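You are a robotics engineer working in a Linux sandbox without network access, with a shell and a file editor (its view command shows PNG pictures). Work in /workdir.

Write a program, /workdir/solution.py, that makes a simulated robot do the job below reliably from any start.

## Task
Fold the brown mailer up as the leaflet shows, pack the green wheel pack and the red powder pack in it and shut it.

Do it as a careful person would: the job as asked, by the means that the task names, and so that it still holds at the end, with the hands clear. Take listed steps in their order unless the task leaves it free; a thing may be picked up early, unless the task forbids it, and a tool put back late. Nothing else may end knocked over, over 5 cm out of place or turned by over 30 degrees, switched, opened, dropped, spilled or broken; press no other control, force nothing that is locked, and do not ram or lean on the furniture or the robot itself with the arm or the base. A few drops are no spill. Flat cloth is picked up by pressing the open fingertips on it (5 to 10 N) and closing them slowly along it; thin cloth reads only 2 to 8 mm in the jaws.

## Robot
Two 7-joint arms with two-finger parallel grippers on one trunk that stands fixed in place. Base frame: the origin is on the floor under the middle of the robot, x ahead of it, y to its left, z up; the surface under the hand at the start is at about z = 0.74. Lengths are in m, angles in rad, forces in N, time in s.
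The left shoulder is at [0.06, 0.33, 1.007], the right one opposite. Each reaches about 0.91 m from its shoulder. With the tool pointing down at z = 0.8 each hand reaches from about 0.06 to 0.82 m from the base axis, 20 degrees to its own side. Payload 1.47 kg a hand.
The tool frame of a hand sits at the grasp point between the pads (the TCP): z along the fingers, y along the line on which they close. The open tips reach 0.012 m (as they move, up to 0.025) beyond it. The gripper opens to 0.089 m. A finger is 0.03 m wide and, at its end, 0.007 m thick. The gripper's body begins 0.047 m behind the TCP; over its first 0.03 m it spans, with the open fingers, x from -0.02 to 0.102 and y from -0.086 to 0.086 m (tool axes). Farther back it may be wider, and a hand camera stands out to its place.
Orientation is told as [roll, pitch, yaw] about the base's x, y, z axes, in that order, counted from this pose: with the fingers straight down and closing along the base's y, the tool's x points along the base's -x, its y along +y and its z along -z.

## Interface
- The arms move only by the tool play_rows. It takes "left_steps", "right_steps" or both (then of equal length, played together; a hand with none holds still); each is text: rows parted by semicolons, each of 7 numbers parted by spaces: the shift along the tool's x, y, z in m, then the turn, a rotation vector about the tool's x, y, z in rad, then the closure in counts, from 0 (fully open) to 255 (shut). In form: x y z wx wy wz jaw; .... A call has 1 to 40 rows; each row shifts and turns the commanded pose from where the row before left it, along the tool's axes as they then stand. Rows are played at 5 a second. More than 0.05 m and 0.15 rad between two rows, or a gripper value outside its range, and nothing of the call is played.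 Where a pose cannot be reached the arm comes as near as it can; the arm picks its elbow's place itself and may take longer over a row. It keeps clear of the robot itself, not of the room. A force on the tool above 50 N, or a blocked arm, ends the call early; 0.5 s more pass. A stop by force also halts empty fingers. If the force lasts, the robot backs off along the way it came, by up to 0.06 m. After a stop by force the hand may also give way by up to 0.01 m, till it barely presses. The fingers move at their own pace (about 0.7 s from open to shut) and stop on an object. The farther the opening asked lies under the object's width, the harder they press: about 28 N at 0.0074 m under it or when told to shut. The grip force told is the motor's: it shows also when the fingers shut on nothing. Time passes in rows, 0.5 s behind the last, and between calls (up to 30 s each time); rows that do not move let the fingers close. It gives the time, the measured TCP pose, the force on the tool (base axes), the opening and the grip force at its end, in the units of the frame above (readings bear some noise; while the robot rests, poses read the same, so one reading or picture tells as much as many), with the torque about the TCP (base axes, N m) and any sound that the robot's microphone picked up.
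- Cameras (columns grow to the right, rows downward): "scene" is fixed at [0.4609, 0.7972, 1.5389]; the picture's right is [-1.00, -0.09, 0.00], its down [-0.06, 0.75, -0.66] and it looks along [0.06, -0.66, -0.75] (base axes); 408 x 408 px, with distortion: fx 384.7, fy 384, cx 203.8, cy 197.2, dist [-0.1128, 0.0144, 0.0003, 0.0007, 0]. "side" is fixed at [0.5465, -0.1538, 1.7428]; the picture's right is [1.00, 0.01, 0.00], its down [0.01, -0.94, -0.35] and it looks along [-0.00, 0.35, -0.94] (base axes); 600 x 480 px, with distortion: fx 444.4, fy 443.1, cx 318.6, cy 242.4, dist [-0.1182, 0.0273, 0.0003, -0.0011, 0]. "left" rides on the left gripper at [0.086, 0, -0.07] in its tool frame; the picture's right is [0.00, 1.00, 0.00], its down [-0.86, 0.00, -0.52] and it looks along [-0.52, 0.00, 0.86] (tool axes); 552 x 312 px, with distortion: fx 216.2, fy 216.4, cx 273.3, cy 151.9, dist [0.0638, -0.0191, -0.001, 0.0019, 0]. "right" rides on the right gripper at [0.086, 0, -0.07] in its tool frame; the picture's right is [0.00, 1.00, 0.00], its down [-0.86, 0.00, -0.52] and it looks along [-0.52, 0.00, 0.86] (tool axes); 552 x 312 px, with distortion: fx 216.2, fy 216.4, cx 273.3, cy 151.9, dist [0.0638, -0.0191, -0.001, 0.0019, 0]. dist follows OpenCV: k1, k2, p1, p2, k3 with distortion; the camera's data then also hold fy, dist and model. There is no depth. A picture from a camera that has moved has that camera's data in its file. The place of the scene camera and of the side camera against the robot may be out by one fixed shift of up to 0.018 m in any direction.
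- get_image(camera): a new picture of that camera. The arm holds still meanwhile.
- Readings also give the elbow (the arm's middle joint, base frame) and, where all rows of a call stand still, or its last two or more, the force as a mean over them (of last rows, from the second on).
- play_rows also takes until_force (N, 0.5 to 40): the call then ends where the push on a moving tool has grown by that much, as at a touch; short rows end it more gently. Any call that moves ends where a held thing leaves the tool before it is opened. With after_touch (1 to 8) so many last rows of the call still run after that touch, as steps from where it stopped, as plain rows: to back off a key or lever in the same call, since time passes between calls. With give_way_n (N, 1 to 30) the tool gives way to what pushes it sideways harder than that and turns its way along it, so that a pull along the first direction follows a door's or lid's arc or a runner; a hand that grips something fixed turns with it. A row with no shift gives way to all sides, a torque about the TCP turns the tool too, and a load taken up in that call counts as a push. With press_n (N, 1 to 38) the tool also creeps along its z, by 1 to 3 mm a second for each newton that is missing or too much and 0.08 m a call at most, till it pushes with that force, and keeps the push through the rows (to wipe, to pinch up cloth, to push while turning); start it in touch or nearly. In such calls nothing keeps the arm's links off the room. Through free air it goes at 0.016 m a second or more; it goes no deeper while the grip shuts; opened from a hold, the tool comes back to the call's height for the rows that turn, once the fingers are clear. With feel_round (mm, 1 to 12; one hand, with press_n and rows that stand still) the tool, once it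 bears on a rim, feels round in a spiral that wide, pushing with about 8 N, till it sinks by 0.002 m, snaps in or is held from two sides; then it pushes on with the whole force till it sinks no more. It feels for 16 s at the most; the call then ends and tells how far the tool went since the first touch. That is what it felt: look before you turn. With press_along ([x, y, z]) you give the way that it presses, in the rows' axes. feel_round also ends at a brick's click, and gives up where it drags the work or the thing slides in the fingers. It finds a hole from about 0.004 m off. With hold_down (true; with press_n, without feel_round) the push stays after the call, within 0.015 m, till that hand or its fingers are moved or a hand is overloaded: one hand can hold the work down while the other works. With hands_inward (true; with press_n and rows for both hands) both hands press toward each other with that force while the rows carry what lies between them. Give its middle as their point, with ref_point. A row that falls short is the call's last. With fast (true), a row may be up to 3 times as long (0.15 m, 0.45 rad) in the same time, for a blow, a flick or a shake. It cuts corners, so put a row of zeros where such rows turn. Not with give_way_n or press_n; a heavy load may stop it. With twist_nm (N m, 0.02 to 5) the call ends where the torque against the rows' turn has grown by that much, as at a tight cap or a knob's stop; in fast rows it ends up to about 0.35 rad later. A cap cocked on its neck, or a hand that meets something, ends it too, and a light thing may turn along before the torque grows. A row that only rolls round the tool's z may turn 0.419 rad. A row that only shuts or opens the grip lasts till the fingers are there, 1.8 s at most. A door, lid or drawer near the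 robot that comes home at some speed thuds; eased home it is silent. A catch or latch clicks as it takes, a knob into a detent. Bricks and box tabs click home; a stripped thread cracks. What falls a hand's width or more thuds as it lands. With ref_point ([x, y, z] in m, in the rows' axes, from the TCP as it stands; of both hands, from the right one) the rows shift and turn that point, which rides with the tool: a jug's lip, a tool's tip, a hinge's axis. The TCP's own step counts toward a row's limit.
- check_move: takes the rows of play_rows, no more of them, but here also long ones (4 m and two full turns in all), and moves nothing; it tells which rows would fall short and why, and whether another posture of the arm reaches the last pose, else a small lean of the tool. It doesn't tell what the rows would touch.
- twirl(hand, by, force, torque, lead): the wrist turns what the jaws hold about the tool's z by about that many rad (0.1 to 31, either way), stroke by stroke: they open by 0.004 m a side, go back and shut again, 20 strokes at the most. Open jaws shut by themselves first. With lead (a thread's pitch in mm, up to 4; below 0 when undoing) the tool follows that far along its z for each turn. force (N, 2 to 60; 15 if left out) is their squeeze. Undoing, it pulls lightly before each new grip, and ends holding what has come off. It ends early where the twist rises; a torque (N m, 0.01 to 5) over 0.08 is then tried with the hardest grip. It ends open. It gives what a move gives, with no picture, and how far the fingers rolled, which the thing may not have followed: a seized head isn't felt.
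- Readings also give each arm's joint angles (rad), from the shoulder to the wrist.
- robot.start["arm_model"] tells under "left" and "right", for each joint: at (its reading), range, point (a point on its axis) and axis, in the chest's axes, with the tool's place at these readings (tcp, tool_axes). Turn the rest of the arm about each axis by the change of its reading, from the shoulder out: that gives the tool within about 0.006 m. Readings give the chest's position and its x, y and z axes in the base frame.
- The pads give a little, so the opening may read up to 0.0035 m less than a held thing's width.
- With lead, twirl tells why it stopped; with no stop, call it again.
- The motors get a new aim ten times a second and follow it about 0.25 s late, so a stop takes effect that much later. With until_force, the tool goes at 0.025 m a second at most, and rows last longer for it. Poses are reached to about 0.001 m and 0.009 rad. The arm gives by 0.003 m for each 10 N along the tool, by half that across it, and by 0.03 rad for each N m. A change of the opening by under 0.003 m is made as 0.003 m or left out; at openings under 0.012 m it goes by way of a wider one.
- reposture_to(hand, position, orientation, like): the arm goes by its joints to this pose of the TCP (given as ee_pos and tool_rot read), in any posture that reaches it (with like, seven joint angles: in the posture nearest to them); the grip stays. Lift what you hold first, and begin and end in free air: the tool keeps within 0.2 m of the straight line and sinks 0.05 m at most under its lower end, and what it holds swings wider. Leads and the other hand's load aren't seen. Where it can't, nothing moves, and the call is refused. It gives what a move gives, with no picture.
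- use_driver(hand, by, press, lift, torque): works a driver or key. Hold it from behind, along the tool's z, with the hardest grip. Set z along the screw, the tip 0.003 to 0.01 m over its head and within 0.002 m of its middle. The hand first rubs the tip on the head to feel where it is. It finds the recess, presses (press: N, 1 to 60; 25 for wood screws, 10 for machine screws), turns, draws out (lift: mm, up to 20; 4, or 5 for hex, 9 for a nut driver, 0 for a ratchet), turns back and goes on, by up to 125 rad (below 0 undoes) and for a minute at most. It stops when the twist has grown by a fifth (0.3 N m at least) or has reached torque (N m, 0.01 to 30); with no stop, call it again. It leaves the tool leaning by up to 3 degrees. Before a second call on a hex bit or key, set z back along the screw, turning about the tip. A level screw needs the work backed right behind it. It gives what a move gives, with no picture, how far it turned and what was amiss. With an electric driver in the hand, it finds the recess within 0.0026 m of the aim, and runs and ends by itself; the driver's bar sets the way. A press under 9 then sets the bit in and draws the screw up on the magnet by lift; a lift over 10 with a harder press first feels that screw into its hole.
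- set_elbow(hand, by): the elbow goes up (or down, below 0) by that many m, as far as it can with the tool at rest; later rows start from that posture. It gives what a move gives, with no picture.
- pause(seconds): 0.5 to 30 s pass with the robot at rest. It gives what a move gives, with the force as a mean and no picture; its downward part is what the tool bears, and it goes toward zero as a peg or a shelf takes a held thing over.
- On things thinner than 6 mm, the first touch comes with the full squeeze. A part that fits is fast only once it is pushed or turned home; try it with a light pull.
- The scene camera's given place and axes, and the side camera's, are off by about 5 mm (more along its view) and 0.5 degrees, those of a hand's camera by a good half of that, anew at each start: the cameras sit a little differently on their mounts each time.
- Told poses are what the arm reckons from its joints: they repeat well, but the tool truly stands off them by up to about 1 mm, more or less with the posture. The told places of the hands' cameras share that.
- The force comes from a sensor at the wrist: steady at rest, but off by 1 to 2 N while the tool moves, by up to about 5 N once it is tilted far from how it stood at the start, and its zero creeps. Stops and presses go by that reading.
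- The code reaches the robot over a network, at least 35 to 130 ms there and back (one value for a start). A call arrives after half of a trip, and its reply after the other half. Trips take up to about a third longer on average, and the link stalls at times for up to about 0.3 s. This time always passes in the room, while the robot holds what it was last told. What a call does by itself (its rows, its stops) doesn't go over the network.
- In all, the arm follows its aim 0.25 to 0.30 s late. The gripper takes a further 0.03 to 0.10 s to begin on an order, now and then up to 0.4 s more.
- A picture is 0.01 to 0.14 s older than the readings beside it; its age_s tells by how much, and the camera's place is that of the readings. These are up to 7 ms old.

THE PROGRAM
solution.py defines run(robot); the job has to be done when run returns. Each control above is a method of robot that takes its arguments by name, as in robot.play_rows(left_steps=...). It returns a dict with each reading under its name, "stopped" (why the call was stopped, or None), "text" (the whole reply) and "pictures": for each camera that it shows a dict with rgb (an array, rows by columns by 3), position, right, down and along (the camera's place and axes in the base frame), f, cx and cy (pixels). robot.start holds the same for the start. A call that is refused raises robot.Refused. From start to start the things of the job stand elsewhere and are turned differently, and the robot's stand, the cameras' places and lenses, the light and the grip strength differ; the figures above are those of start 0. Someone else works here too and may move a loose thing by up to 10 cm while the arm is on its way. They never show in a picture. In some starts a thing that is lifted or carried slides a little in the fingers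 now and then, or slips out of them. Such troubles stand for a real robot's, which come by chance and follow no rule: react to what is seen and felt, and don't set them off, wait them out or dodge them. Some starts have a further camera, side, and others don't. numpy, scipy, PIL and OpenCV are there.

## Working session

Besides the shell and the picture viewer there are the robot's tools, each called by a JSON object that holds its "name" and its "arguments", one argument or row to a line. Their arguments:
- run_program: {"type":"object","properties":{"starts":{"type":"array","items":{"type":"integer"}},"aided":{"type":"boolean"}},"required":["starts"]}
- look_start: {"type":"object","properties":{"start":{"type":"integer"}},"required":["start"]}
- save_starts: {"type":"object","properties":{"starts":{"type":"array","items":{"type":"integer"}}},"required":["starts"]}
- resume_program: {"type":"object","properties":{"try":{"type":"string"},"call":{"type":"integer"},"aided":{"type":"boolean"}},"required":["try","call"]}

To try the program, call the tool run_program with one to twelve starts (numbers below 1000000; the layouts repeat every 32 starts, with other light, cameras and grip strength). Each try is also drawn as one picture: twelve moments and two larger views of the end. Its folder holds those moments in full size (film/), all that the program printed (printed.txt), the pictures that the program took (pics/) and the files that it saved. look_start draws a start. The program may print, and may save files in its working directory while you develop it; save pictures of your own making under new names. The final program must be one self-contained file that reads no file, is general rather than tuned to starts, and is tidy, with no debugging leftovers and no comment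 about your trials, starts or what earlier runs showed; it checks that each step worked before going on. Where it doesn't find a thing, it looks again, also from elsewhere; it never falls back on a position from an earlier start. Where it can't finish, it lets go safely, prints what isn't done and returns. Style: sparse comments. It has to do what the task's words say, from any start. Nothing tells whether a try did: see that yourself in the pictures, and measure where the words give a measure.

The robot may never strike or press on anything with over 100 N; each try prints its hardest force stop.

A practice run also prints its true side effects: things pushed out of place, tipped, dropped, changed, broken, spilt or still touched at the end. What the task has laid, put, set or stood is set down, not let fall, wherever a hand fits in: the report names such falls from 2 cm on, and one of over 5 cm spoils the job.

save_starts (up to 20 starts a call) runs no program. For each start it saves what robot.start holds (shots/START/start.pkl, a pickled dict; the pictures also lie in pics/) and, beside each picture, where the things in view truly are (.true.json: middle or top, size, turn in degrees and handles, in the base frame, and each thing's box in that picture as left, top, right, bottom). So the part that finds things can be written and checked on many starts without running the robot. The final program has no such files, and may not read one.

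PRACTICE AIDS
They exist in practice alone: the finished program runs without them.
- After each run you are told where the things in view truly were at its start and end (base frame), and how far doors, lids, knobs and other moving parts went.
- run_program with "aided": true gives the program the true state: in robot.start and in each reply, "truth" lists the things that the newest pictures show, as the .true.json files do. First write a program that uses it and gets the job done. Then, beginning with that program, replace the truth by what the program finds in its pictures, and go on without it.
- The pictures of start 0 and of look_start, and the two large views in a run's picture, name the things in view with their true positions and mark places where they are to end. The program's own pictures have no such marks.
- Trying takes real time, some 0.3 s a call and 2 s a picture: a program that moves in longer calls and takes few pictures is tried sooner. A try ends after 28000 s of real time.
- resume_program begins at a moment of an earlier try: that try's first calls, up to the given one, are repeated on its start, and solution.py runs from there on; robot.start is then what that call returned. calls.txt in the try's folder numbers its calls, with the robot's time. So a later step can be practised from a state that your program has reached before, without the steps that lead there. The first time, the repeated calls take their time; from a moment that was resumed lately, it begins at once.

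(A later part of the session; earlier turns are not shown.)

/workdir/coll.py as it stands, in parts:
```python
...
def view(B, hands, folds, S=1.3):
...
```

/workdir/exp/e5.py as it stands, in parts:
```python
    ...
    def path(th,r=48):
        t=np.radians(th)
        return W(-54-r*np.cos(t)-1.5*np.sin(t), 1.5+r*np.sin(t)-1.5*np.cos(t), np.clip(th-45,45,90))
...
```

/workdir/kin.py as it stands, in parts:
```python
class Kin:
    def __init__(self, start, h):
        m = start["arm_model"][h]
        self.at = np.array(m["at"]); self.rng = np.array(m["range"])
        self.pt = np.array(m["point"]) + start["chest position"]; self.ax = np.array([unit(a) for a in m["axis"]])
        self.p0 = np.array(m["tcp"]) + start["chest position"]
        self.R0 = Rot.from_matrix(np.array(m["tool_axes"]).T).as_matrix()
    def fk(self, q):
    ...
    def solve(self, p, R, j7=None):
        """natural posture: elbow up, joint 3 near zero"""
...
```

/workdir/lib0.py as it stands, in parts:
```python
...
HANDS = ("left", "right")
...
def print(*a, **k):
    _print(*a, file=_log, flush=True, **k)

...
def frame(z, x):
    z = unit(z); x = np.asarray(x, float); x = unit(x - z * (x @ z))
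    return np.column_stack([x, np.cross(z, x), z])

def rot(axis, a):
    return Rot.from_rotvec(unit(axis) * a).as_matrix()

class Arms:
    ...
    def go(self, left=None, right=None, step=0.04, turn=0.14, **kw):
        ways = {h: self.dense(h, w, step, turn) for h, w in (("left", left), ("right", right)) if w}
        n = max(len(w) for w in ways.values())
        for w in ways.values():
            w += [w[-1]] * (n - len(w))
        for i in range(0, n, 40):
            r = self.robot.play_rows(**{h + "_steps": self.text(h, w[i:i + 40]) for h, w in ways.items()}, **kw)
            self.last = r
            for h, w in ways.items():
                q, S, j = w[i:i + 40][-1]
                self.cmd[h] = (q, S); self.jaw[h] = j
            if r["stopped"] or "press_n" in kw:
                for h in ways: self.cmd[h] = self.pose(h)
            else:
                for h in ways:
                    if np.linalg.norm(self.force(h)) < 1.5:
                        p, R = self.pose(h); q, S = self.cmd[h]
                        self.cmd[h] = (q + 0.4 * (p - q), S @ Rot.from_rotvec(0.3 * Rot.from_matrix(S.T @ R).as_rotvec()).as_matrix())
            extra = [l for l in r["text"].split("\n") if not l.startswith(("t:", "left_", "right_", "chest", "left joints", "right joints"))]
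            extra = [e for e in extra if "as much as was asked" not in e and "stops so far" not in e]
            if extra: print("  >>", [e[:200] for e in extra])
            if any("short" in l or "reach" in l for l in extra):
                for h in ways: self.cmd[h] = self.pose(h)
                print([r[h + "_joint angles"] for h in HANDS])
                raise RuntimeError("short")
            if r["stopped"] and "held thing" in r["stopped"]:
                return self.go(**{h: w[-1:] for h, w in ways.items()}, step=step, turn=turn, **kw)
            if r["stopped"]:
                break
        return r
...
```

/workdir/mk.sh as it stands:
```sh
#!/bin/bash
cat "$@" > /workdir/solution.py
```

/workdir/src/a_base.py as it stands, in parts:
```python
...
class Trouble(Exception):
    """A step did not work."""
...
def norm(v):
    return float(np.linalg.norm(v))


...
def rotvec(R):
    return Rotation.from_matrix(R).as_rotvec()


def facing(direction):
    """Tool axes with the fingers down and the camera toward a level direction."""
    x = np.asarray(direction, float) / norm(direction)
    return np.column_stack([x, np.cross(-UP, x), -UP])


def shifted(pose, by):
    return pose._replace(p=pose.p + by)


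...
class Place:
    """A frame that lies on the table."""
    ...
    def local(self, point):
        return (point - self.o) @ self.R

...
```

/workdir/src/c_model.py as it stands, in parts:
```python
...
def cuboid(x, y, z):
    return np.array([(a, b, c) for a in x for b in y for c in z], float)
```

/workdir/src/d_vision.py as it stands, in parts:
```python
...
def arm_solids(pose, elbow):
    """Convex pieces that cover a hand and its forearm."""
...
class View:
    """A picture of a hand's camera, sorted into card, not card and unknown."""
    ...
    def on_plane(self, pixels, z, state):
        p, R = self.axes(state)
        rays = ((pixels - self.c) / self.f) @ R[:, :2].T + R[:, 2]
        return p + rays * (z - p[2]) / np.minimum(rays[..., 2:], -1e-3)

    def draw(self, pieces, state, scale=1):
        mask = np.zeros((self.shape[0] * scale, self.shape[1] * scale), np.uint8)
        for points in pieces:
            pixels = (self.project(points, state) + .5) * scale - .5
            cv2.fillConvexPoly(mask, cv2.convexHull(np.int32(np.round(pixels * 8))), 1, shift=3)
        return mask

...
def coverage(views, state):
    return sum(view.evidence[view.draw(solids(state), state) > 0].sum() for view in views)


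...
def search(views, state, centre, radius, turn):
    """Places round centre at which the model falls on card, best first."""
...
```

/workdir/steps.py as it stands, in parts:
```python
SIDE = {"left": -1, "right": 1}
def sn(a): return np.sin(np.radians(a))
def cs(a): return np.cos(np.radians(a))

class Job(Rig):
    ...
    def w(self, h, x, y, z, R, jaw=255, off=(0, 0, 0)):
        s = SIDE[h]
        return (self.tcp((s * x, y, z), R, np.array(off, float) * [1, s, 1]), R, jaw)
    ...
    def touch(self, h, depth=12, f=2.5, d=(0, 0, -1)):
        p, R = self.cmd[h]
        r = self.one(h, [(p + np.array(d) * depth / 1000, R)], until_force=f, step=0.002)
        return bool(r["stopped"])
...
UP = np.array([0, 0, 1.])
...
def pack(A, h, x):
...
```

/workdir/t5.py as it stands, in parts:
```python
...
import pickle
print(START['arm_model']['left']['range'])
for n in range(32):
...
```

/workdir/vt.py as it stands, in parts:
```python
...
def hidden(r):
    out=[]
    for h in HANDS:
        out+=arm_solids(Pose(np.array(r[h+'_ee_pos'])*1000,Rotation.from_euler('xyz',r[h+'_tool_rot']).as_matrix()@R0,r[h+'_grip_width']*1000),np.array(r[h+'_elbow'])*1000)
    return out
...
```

View /workdir/v/m.png

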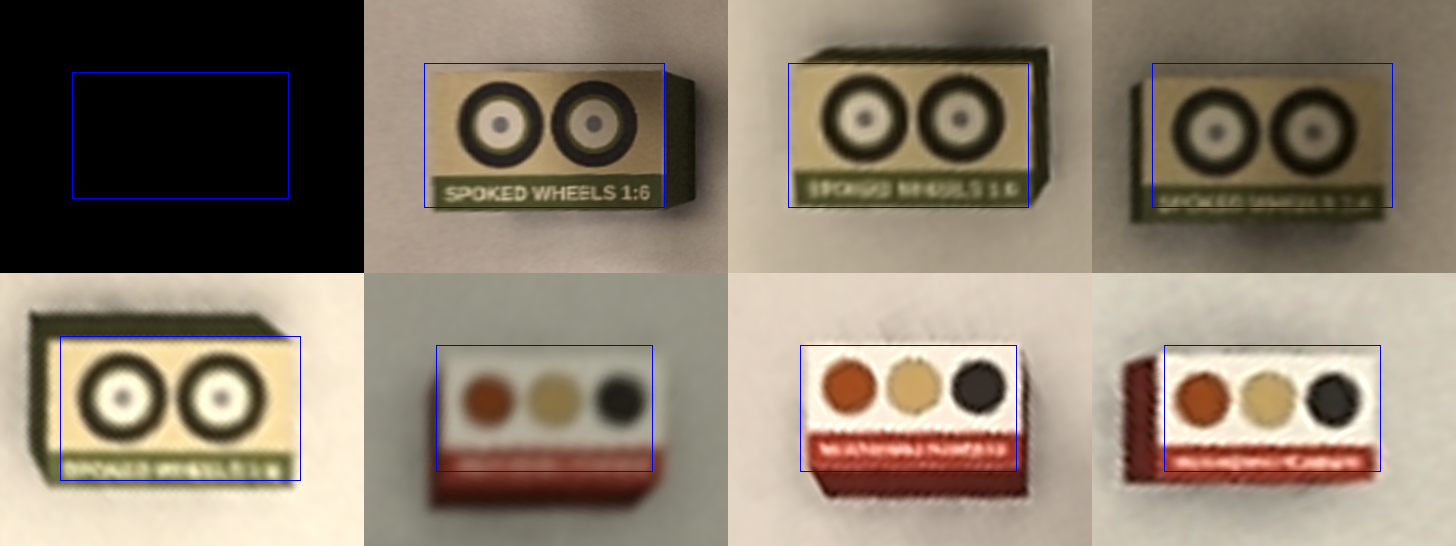

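```bash
cd /workdir/src && cat >> d_vision.py <<'EOF'


Pack = namedtuple("Pack", "name length width height hue")
PACKS = {"right": Pack("red powder pack", 72, 42, 18, 0.2), "left": Pack("green wheel pack", 80, 48, 20, -0.13)}


def find_pack(view, state, pack):
    """Where a pack lies, from its coloured sides and the band on its top, and how many pixels tell so."""
    x, y = view.ground[..., 0], view.ground[..., 1]
    coloured = view.free & (view.hue / pack.hue > 1) & (view.card > 0.3) & (x > 250) & (x < 800) & (abs(y) < 620)
    coloured = cv2.morphologyEx(np.uint8(coloured), cv2.MORPH_OPEN, np.ones((2, 2)))
    coloured = cv2.morphologyEx(coloured, cv2.MORPH_CLOSE, np.ones((5, 5)))
    count, _, stats, centres = cv2.connectedComponentsWithStats(cv2.dilate(coloured, np.ones((5, 5))))
    evidence = (2. * coloured - 1) * view.free
    length, width = (-pack.length / 2, pack.length / 2), (-pack.width / 2, pack.width / 2)
    body, plain = cuboid(length, width, (0, pack.height)), cuboid(length, (width[0] + 11.5, width[1]), (pack.height,))

    def painted(guess):
        place = Place(*guess)
        whole, top = (view.draw([points @ place.R.T + place.o], state) for points in (body, plain))
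        return whole > top

    def score(guess):
        return evidence[painted(guess)].sum()

    def centred(yaw, target):
        guess = vec(*target[:2], yaw)
        pixels = np.argwhere(painted(guess))[:, ::-1]
        if len(pixels):
            guess[:2] += (target - view.on_plane(pixels.mean(0), target[2], state))[:2]
        return guess

    found = []
    for blob in 1 + np.argsort(-stats[1:count, cv2.CC_STAT_AREA])[:2]:
        target = view.on_plane(centres[blob], TABLE + pack.height * 0.7, state)
        for guess in sorted((centred(yaw, target) for yaw in range(0, 360, 12)), key=score)[-4:]:
            for step in (4, 2, 1):
                for _ in range(8):
                    better = max([guess, *(guess + step * d for d in np.vstack([np.eye(3), -np.eye(3)]))], key=score)
                    if better is guess:
                        break
                    guess = better
            found.append(guess)
    if found:
        best = max(found, key=score)
        if score(best) > max(25, 0.35 * painted(best).sum()):
            return Place(*best), score(best)
    return None, 0
EOF
cat > b_arms.py <<'EOF'


# ---------------------------------------------------------------- the arms

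HOME_AXES = np.diag([-1., 1., -1.])


class Chain:
    """An arm's kinematics, to choose the posture in which it takes a pose."""

    def __init__(self, start, hand):
        model, chest = start["arm_model"][hand], np.array(start["chest position"])
        self.zero, self.limits = np.array(model["at"]), np.array(model["range"])
        self.points, self.tcp = (np.array(model["point"]) + chest) * 1000, (np.array(model["tcp"]) + chest) * 1000
        self.axes = [np.array(axis) / norm(axis) for axis in model["axis"]]
        self.tool = Rotation.from_matrix(np.array(model["tool_axes"]).T).as_matrix()

    def forward(self, joints):
        R, t, points, axes = np.eye(3), np.zeros(3), [], []
        for axis, point, change in zip(self.axes, self.points, joints - self.zero):
            points.append(R @ point + t)
            axes.append(R @ axis)
            turn = rot(axis, np.degrees(change))
            R, t = R @ turn, t + R @ (point - turn @ point)
        return R @ self.tcp + t, R @ self.tool, np.array(points), np.array(axes)

    def inverse(self, pose, joints):
        for _ in range(40):
            p, R, points, axes = self.forward(joints)
            error = np.r_[pose.p - p, 300 * cv2.Rodrigues(pose.R @ R.T)[0].ravel()]
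            if norm(error) < 0.1:
                break
            J = np.vstack([np.cross(axes, p - points).T, 300 * axes.T])
            step = J.T @ np.linalg.solve(J @ J.T + 100 * np.eye(6), error)
            joints = np.clip(joints + step * min(1, 0.25 / abs(step).max()), *self.limits.T)
        return joints, norm(error)

    def posture(self, pose, wrists=(-2, 0, 2)):
        """Joint angles with the elbow up, and what is then left of the way to the pose."""
        out = pose.p - self.points[0]
        results = []
        for wrist in wrists:
            joints = vec(np.arctan2(out[1], out[0]) * np.sign(self.axes[0][2]), 0.2, 0, 1.7, 0, 1.2, wrist)
            for _ in range(6):
                joints, error = self.inverse(pose, joints * (1, 1, 0.3, 1, 1, 1, 1))
            results.append((joints, error))
        return min(results, key=lambda r: r[1] + abs(r[0]) @ (0, 0, 1, 0, 0.3, 0, 0.1))


class Arms:
    """Moves by poses in the base frame."""

    def __init__(self, robot):
        self.robot, self.reply = robot, robot.start
        self.chains = {hand: Chain(robot.start, hand) for hand in HANDS}
        self.aim = {hand: self.pose(hand) for hand in HANDS}

    def pose(self, hand):
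        R = Rotation.from_euler("xyz", self.reply[hand + "_tool_rot"]).as_matrix() @ HOME_AXES
        return Pose(np.array(self.reply[hand + "_ee_pos"]) * 1000, R, self.reply[hand + "_grip_width"] * 1000)

    def force(self, hand):
        return np.array(self.reply[hand + "_force"], float)

    def elbow(self, hand):
        return np.array(self.reply[hand + "_elbow"]) * 1000

    def rows(self, hand, poses):
        before, rows = self.aim[hand], []
        for pose in poses:
            numbers = *(pose.p - before.p) @ before.R / 1000, *rotvec(before.R.T @ pose.R)
            closure = int(np.clip(round(255 * (1 - pose.gap / OPEN)), 0, 255))
            rows.append(" ".join(f"{v:.6f}" for v in numbers) + f" {closure}")
            before = pose
        return "; ".join(rows)

    def divided(self, hand, poses, step):
        before, way = self.aim[hand], []
        for pose in poses:
            turn = np.degrees(rotvec(before.R.T @ pose.R))
            n = max(1, int(np.ceil(max(norm(pose.p - before.p) / step, norm(turn) / 8.02) - 1e-6)))
            way += [Pose(before.p + (pose.p - before.p) * i / n, before.R @ rot(turn, i / n), pose.gap)
                    for i in range(1, n + 1)]
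            before = pose
        return way

    def play(self, ways, step=40, **options):
        """Moves the hands through their poses. Tells whether they were stopped on the way."""
        ways = {hand: self.divided(hand, poses, step) for hand, poses in ways.items()}
        length = max(map(len, ways.values()))
        ways = {hand: way + way[-1:] * (length - len(way)) for hand, way in ways.items()}
        for i in range(0, length, 40):
            self.reply = self.robot.play_rows(
                **{hand + "_steps": self.rows(hand, way[i:i + 40]) for hand, way in ways.items()}, **options)
            stopped, short = self.reply["stopped"], "fell short" in self.reply["text"]
            for hand, way in ways.items():
                aim, now = way[i:i + 40][-1], self.pose(hand)
                if stopped or short or "press_n" in options:
                    aim = now._replace(gap=aim.gap)
                elif norm(self.force(hand)) < 1.5:
                    aim = Pose(aim.p + 0.4 * (now.p - aim.p), aim.R @ rot(np.degrees(rotvec(aim.R.T @ now.R)), 0.3),
                               aim.gap)
                self.aim[hand] = aim
            if stopped and "held thing" in stopped:
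                done = max(min(range(i, min(length, i + 40)), key=lambda k: norm(way[k].p - self.aim[hand].p))
                           for hand, way in ways.items())
                return self.play({hand: way[done:] for hand, way in ways.items()}, step, **options)
            if short:
                raise Trouble("a pose was out of reach")
            if stopped and "until_force" not in options:
                raise Trouble(f"the arm was stopped ({stopped})")
            if stopped:
                return True
        return False

    def move(self, hand, *poses, **options):
        return self.play({hand: poses}, **options)

    def shift(self, hand, by, **options):
        return self.move(hand, shifted(self.aim[hand], by), **options)

    def grip(self, hand, gap):
        self.move(hand, *[self.aim[hand]._replace(gap=gap)] * 3)

    def swing(self, hand, pose, wrists=(-2, 0, 2)):
        """Goes to a pose in free air by the joints, so that the wrist may unwind."""
        joints, _ = self.chains[hand].posture(pose, wrists)
        angles = Rotation.from_matrix(pose.R @ HOME_AXES.T).as_euler("xyz")
        self.reply = self.robot.reposture_to(hand=hand, position=(pose.p / 1000).tolist(),
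                                             orientation=angles.tolist(), like=joints.tolist())
        if self.reply["stopped"]:
            self.aim[hand] = self.pose(hand)._replace(gap=self.aim[hand].gap)
            raise Trouble(f"the arm was stopped ({self.reply['stopped']})")
        self.aim[hand] = pose._replace(gap=self.aim[hand].gap)

    def touch(self, hand, depth, force=2.5):
        return self.shift(hand, -depth * UP, until_force=force, step=2)

    def pushing(self, hand, force, direction):
        return dict(press_n=force, press_along=(direction @ self.aim[hand].R).tolist())

    def hold_down(self, hand, force):
        """Presses straight down and keeps the push, with no load to the side."""
        unloaded = self.force(hand)
        if not self.touch(hand, 20):
            raise Trouble("nothing was felt under the hand")
        sideways = np.zeros(3)
        for rows in (7, 4, 4, 4):
            self.move(hand, *[shifted(self.aim[hand], sideways / 4)] * rows, hold_down=True,
                      **self.pushing(hand, force, -UP))
            sideways = (self.force(hand) - unloaded) * (1, 1, 0)
            if norm(sideways) < 1.5:
                break

    def wait(self, seconds):
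        self.reply = self.robot.pause(seconds=seconds)
EOF
cd /workdir; grep -l "short" runs/*/log.txt | head; grep -h ">>" runs/*/log.txt | sed 's/[0-9.]\+/N/g' | sort | uniq -c | sort -rn | cut -c1-330 | head -20
```

```text
runs/007_start16/log.txt
runs/012_start17/log.txt
runs/044_start4/log.txt
     30   >> ['stops so far: N, the hardest at N N']
      8   >> ['stops so far: N, the hardest at N N', "stopped in row N (right hand): the force on the tool changed by as much as was asked; the commanded pose now lies on the row's line, as far along as the tool got"]
      3   >> ['stopped in row N (left hand): the force on the tool passed its limit at N N (the readings are from after the stop); the commanded pose is now the measured one']
      2   >> ['stops so far: N, the hardest at N N', 'stopped in row N (right hand): the held thing left the tool; the commanded pose is now the measured one']
      2   >> ['stops so far: N, the hardest at N N', 'stopped in row N (right hand): the force on the tool passed its limit at N N (the readings are from after the stop); the commanded pose is now the measured one']
      2   >> ['stopped in row N (left hand): the held thing left the tool; the commanded pose is now the measured one']
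      2   >> ['stopped in row N (left hand): the arm was blocked; the commanded pose is now the measured one']
      2   >> ['right hand out of reach, approached as far as the arm can: row N (row N: the arm is stretched; short by N m and N rad)']
      2   >> ['heard: click, click']
      1   >> ['stopped in row N (right hand): the held thing left the tool; the commanded pose is now the measured one']
      1   >> ['stopped in row N (right hand): the force on the tool passed its limit at N N (the readings are from after the stop); the commanded pose is now the measured one']
      1   >> ['left hand out of reach, approached as far as the arm can: row N (row N: the arm is stretched; short by N m and N rad)']
```

```bash
cd /workdir/src && sed -i 's/"fell short" in self.reply\["text"\]/"short by" in self.reply["text"]/' b_arms.py && cat > dbg.py <<'EOF'


# ================================================================ debug tail (development only)
import os, pickle, time, traceback
np.set_printoptions(precision=1, suppress=True, linewidth=220)
_log = open("log.txt", "w") if os.path.exists(".link") else None
def log(*a):
    print(*a, file=_log, flush=True)

NAMES = {"front wall": "front", "back wall": "back", "lid": "lid", "tuck flap": "tuck"}
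for _h in HANDS:
    NAMES.update({f"{_h} front ear": (_h, "front ear"), f"{_h} back ear": (_h, "back ear"), f"{_h} outer wall": (_h, "outer"),
                  f"{_h} wall top": (_h, "top"), f"{_h} inner wall": (_h, "inner"), f"{_h} lid wing": (_h, "wing")})
def short(k):
    return k[0].upper() if isinstance(k, str) else k[0][0] + "".join(w[0] for w in k[1].split())

def true_state(things):
    T = {t["name"].replace("brown mailer ", ""): t for t in things}
    if "brown mailer" not in T: return {}
    m = T["brown mailer"]; out = {NAMES[k]: t["now"] for k, t in T.items() if k in NAMES}
    pts = [((0, 0), m["centre"][:2])]
    for k, t in T.items():
        k = NAMES.get(k)
        if k in ("front", "back") or k and k[1] == "outer": pts.append((PANELS[k].crease[:2], t["pivot"][:2]))
        elif k and k[1] in ("top", "inner") and t["pivot"][2] < .7425: pts.append((PANELS[k].crease[:2], t["pivot"][:2]))
    a, b = np.array([p[0] for p in pts], float), np.array([p[1] for p in pts]) * 1000
    da, db = a - a.mean(0), b - b.mean(0); w = 80. ** 2
    yaw = np.degrees(np.arctan2((da[:, 0] * db[:, 1] - da[:, 1] * db[:, 0]).sum() + w * sn(m["yaw"]), (da * db).sum() + w * cs(m["yaw"])))
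    o = b.mean(0) - rot(UP, yaw)[:2, :2] @ a.mean(0)
    if "lid" in T and "back" not in out:
        d = Place(*o, yaw).local(np.array(T["lid"]["pivot"]) * 1000); out["back"] = np.degrees(np.arctan2(d[2] - 1.5, d[1] - 54))
    return dict(out, x=o[0], y=o[1], yaw=yaw, tilt=m["tilt"])

class Spy:
    """counts calls, keeps the newest truth"""
    def __init__(self, robot, calls=0):
        self.r, self.calls, self.start, self.Refused = robot, calls, robot.start, robot.Refused
        self.things = robot.start.get("truth", []); self.reply = robot.start; self.pics = []
    def __getattr__(self, name):
        def call(**k):
            self.calls += 1
            try: r = getattr(self.r, name)(**k)
            except self.r.Refused as e: log("  REFUSED", name, str(e)[:300]); raise
            self.reply = r; self.things = r.get("truth", self.things)
            extra = [l[:160] for l in r["text"].split("\n") if not l.startswith(("t:", "left_", "right_", "chest", "stops so far", "picture")) and "as much as was asked" not in l and l.strip()]
            if extra and name != "get_image": log("  >> c%d" % self.calls, extra)
            if name == "get_image": self.pics.append((self.calls, k["camera"], r))
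            return r
        return call
EOF
cat > /workdir/exp/c1.py <<'EOF'
def run(robot):
    S = Spy(robot); A = Arms(S); data = [("start", h, robot.start) for h in HANDS]
    hid = lambda: [s for h in HANDS for s in arm_solids(A.pose(h), A.elbow(h))]
    V = [View(robot.start["pictures"][h], h, hid()) for h in HANDS]
    st = max((fit(V, c, dict(x=30, y=30, yaw=15)) for c in search(V, defaultdict(float), vec(550, 50, 0), 250, 180)), key=lambda f: coverage(V, f))
    M = Place(st["x"], st["y"], st["yaw"]).p(0, 50, 0); M[0] = min(M[0], 600)
    def pose(h, cam, z=200, d=140):
        s = -SIDE[h]
        return Pose(M + vec(0, s * d, z + 24), facing((cs(cam), -s * sn(cam), 0)), 0)
    for h in HANDS: A.swing(h, pose(h, -135))
    for cam, z in ((-135, 200), (-90, 200), (-90, 150), (-45, 150), (0, 200), (45, 200)):
        A.play({h: [pose(h, cam, z)] for h in HANDS})
        for h in HANDS: data.append(((cam, z), h, S.get_image(camera=h)))
        log(cam, A.reply["t"], true_state(S.things))
    pickle.dump(data, open("data.pkl", "wb"))
EOF
cd /workdir && ./mk.sh src/{a_base,b_arms,c_model,d_vision,dbg}.py exp/c1.py
```

```text
(no output)
```

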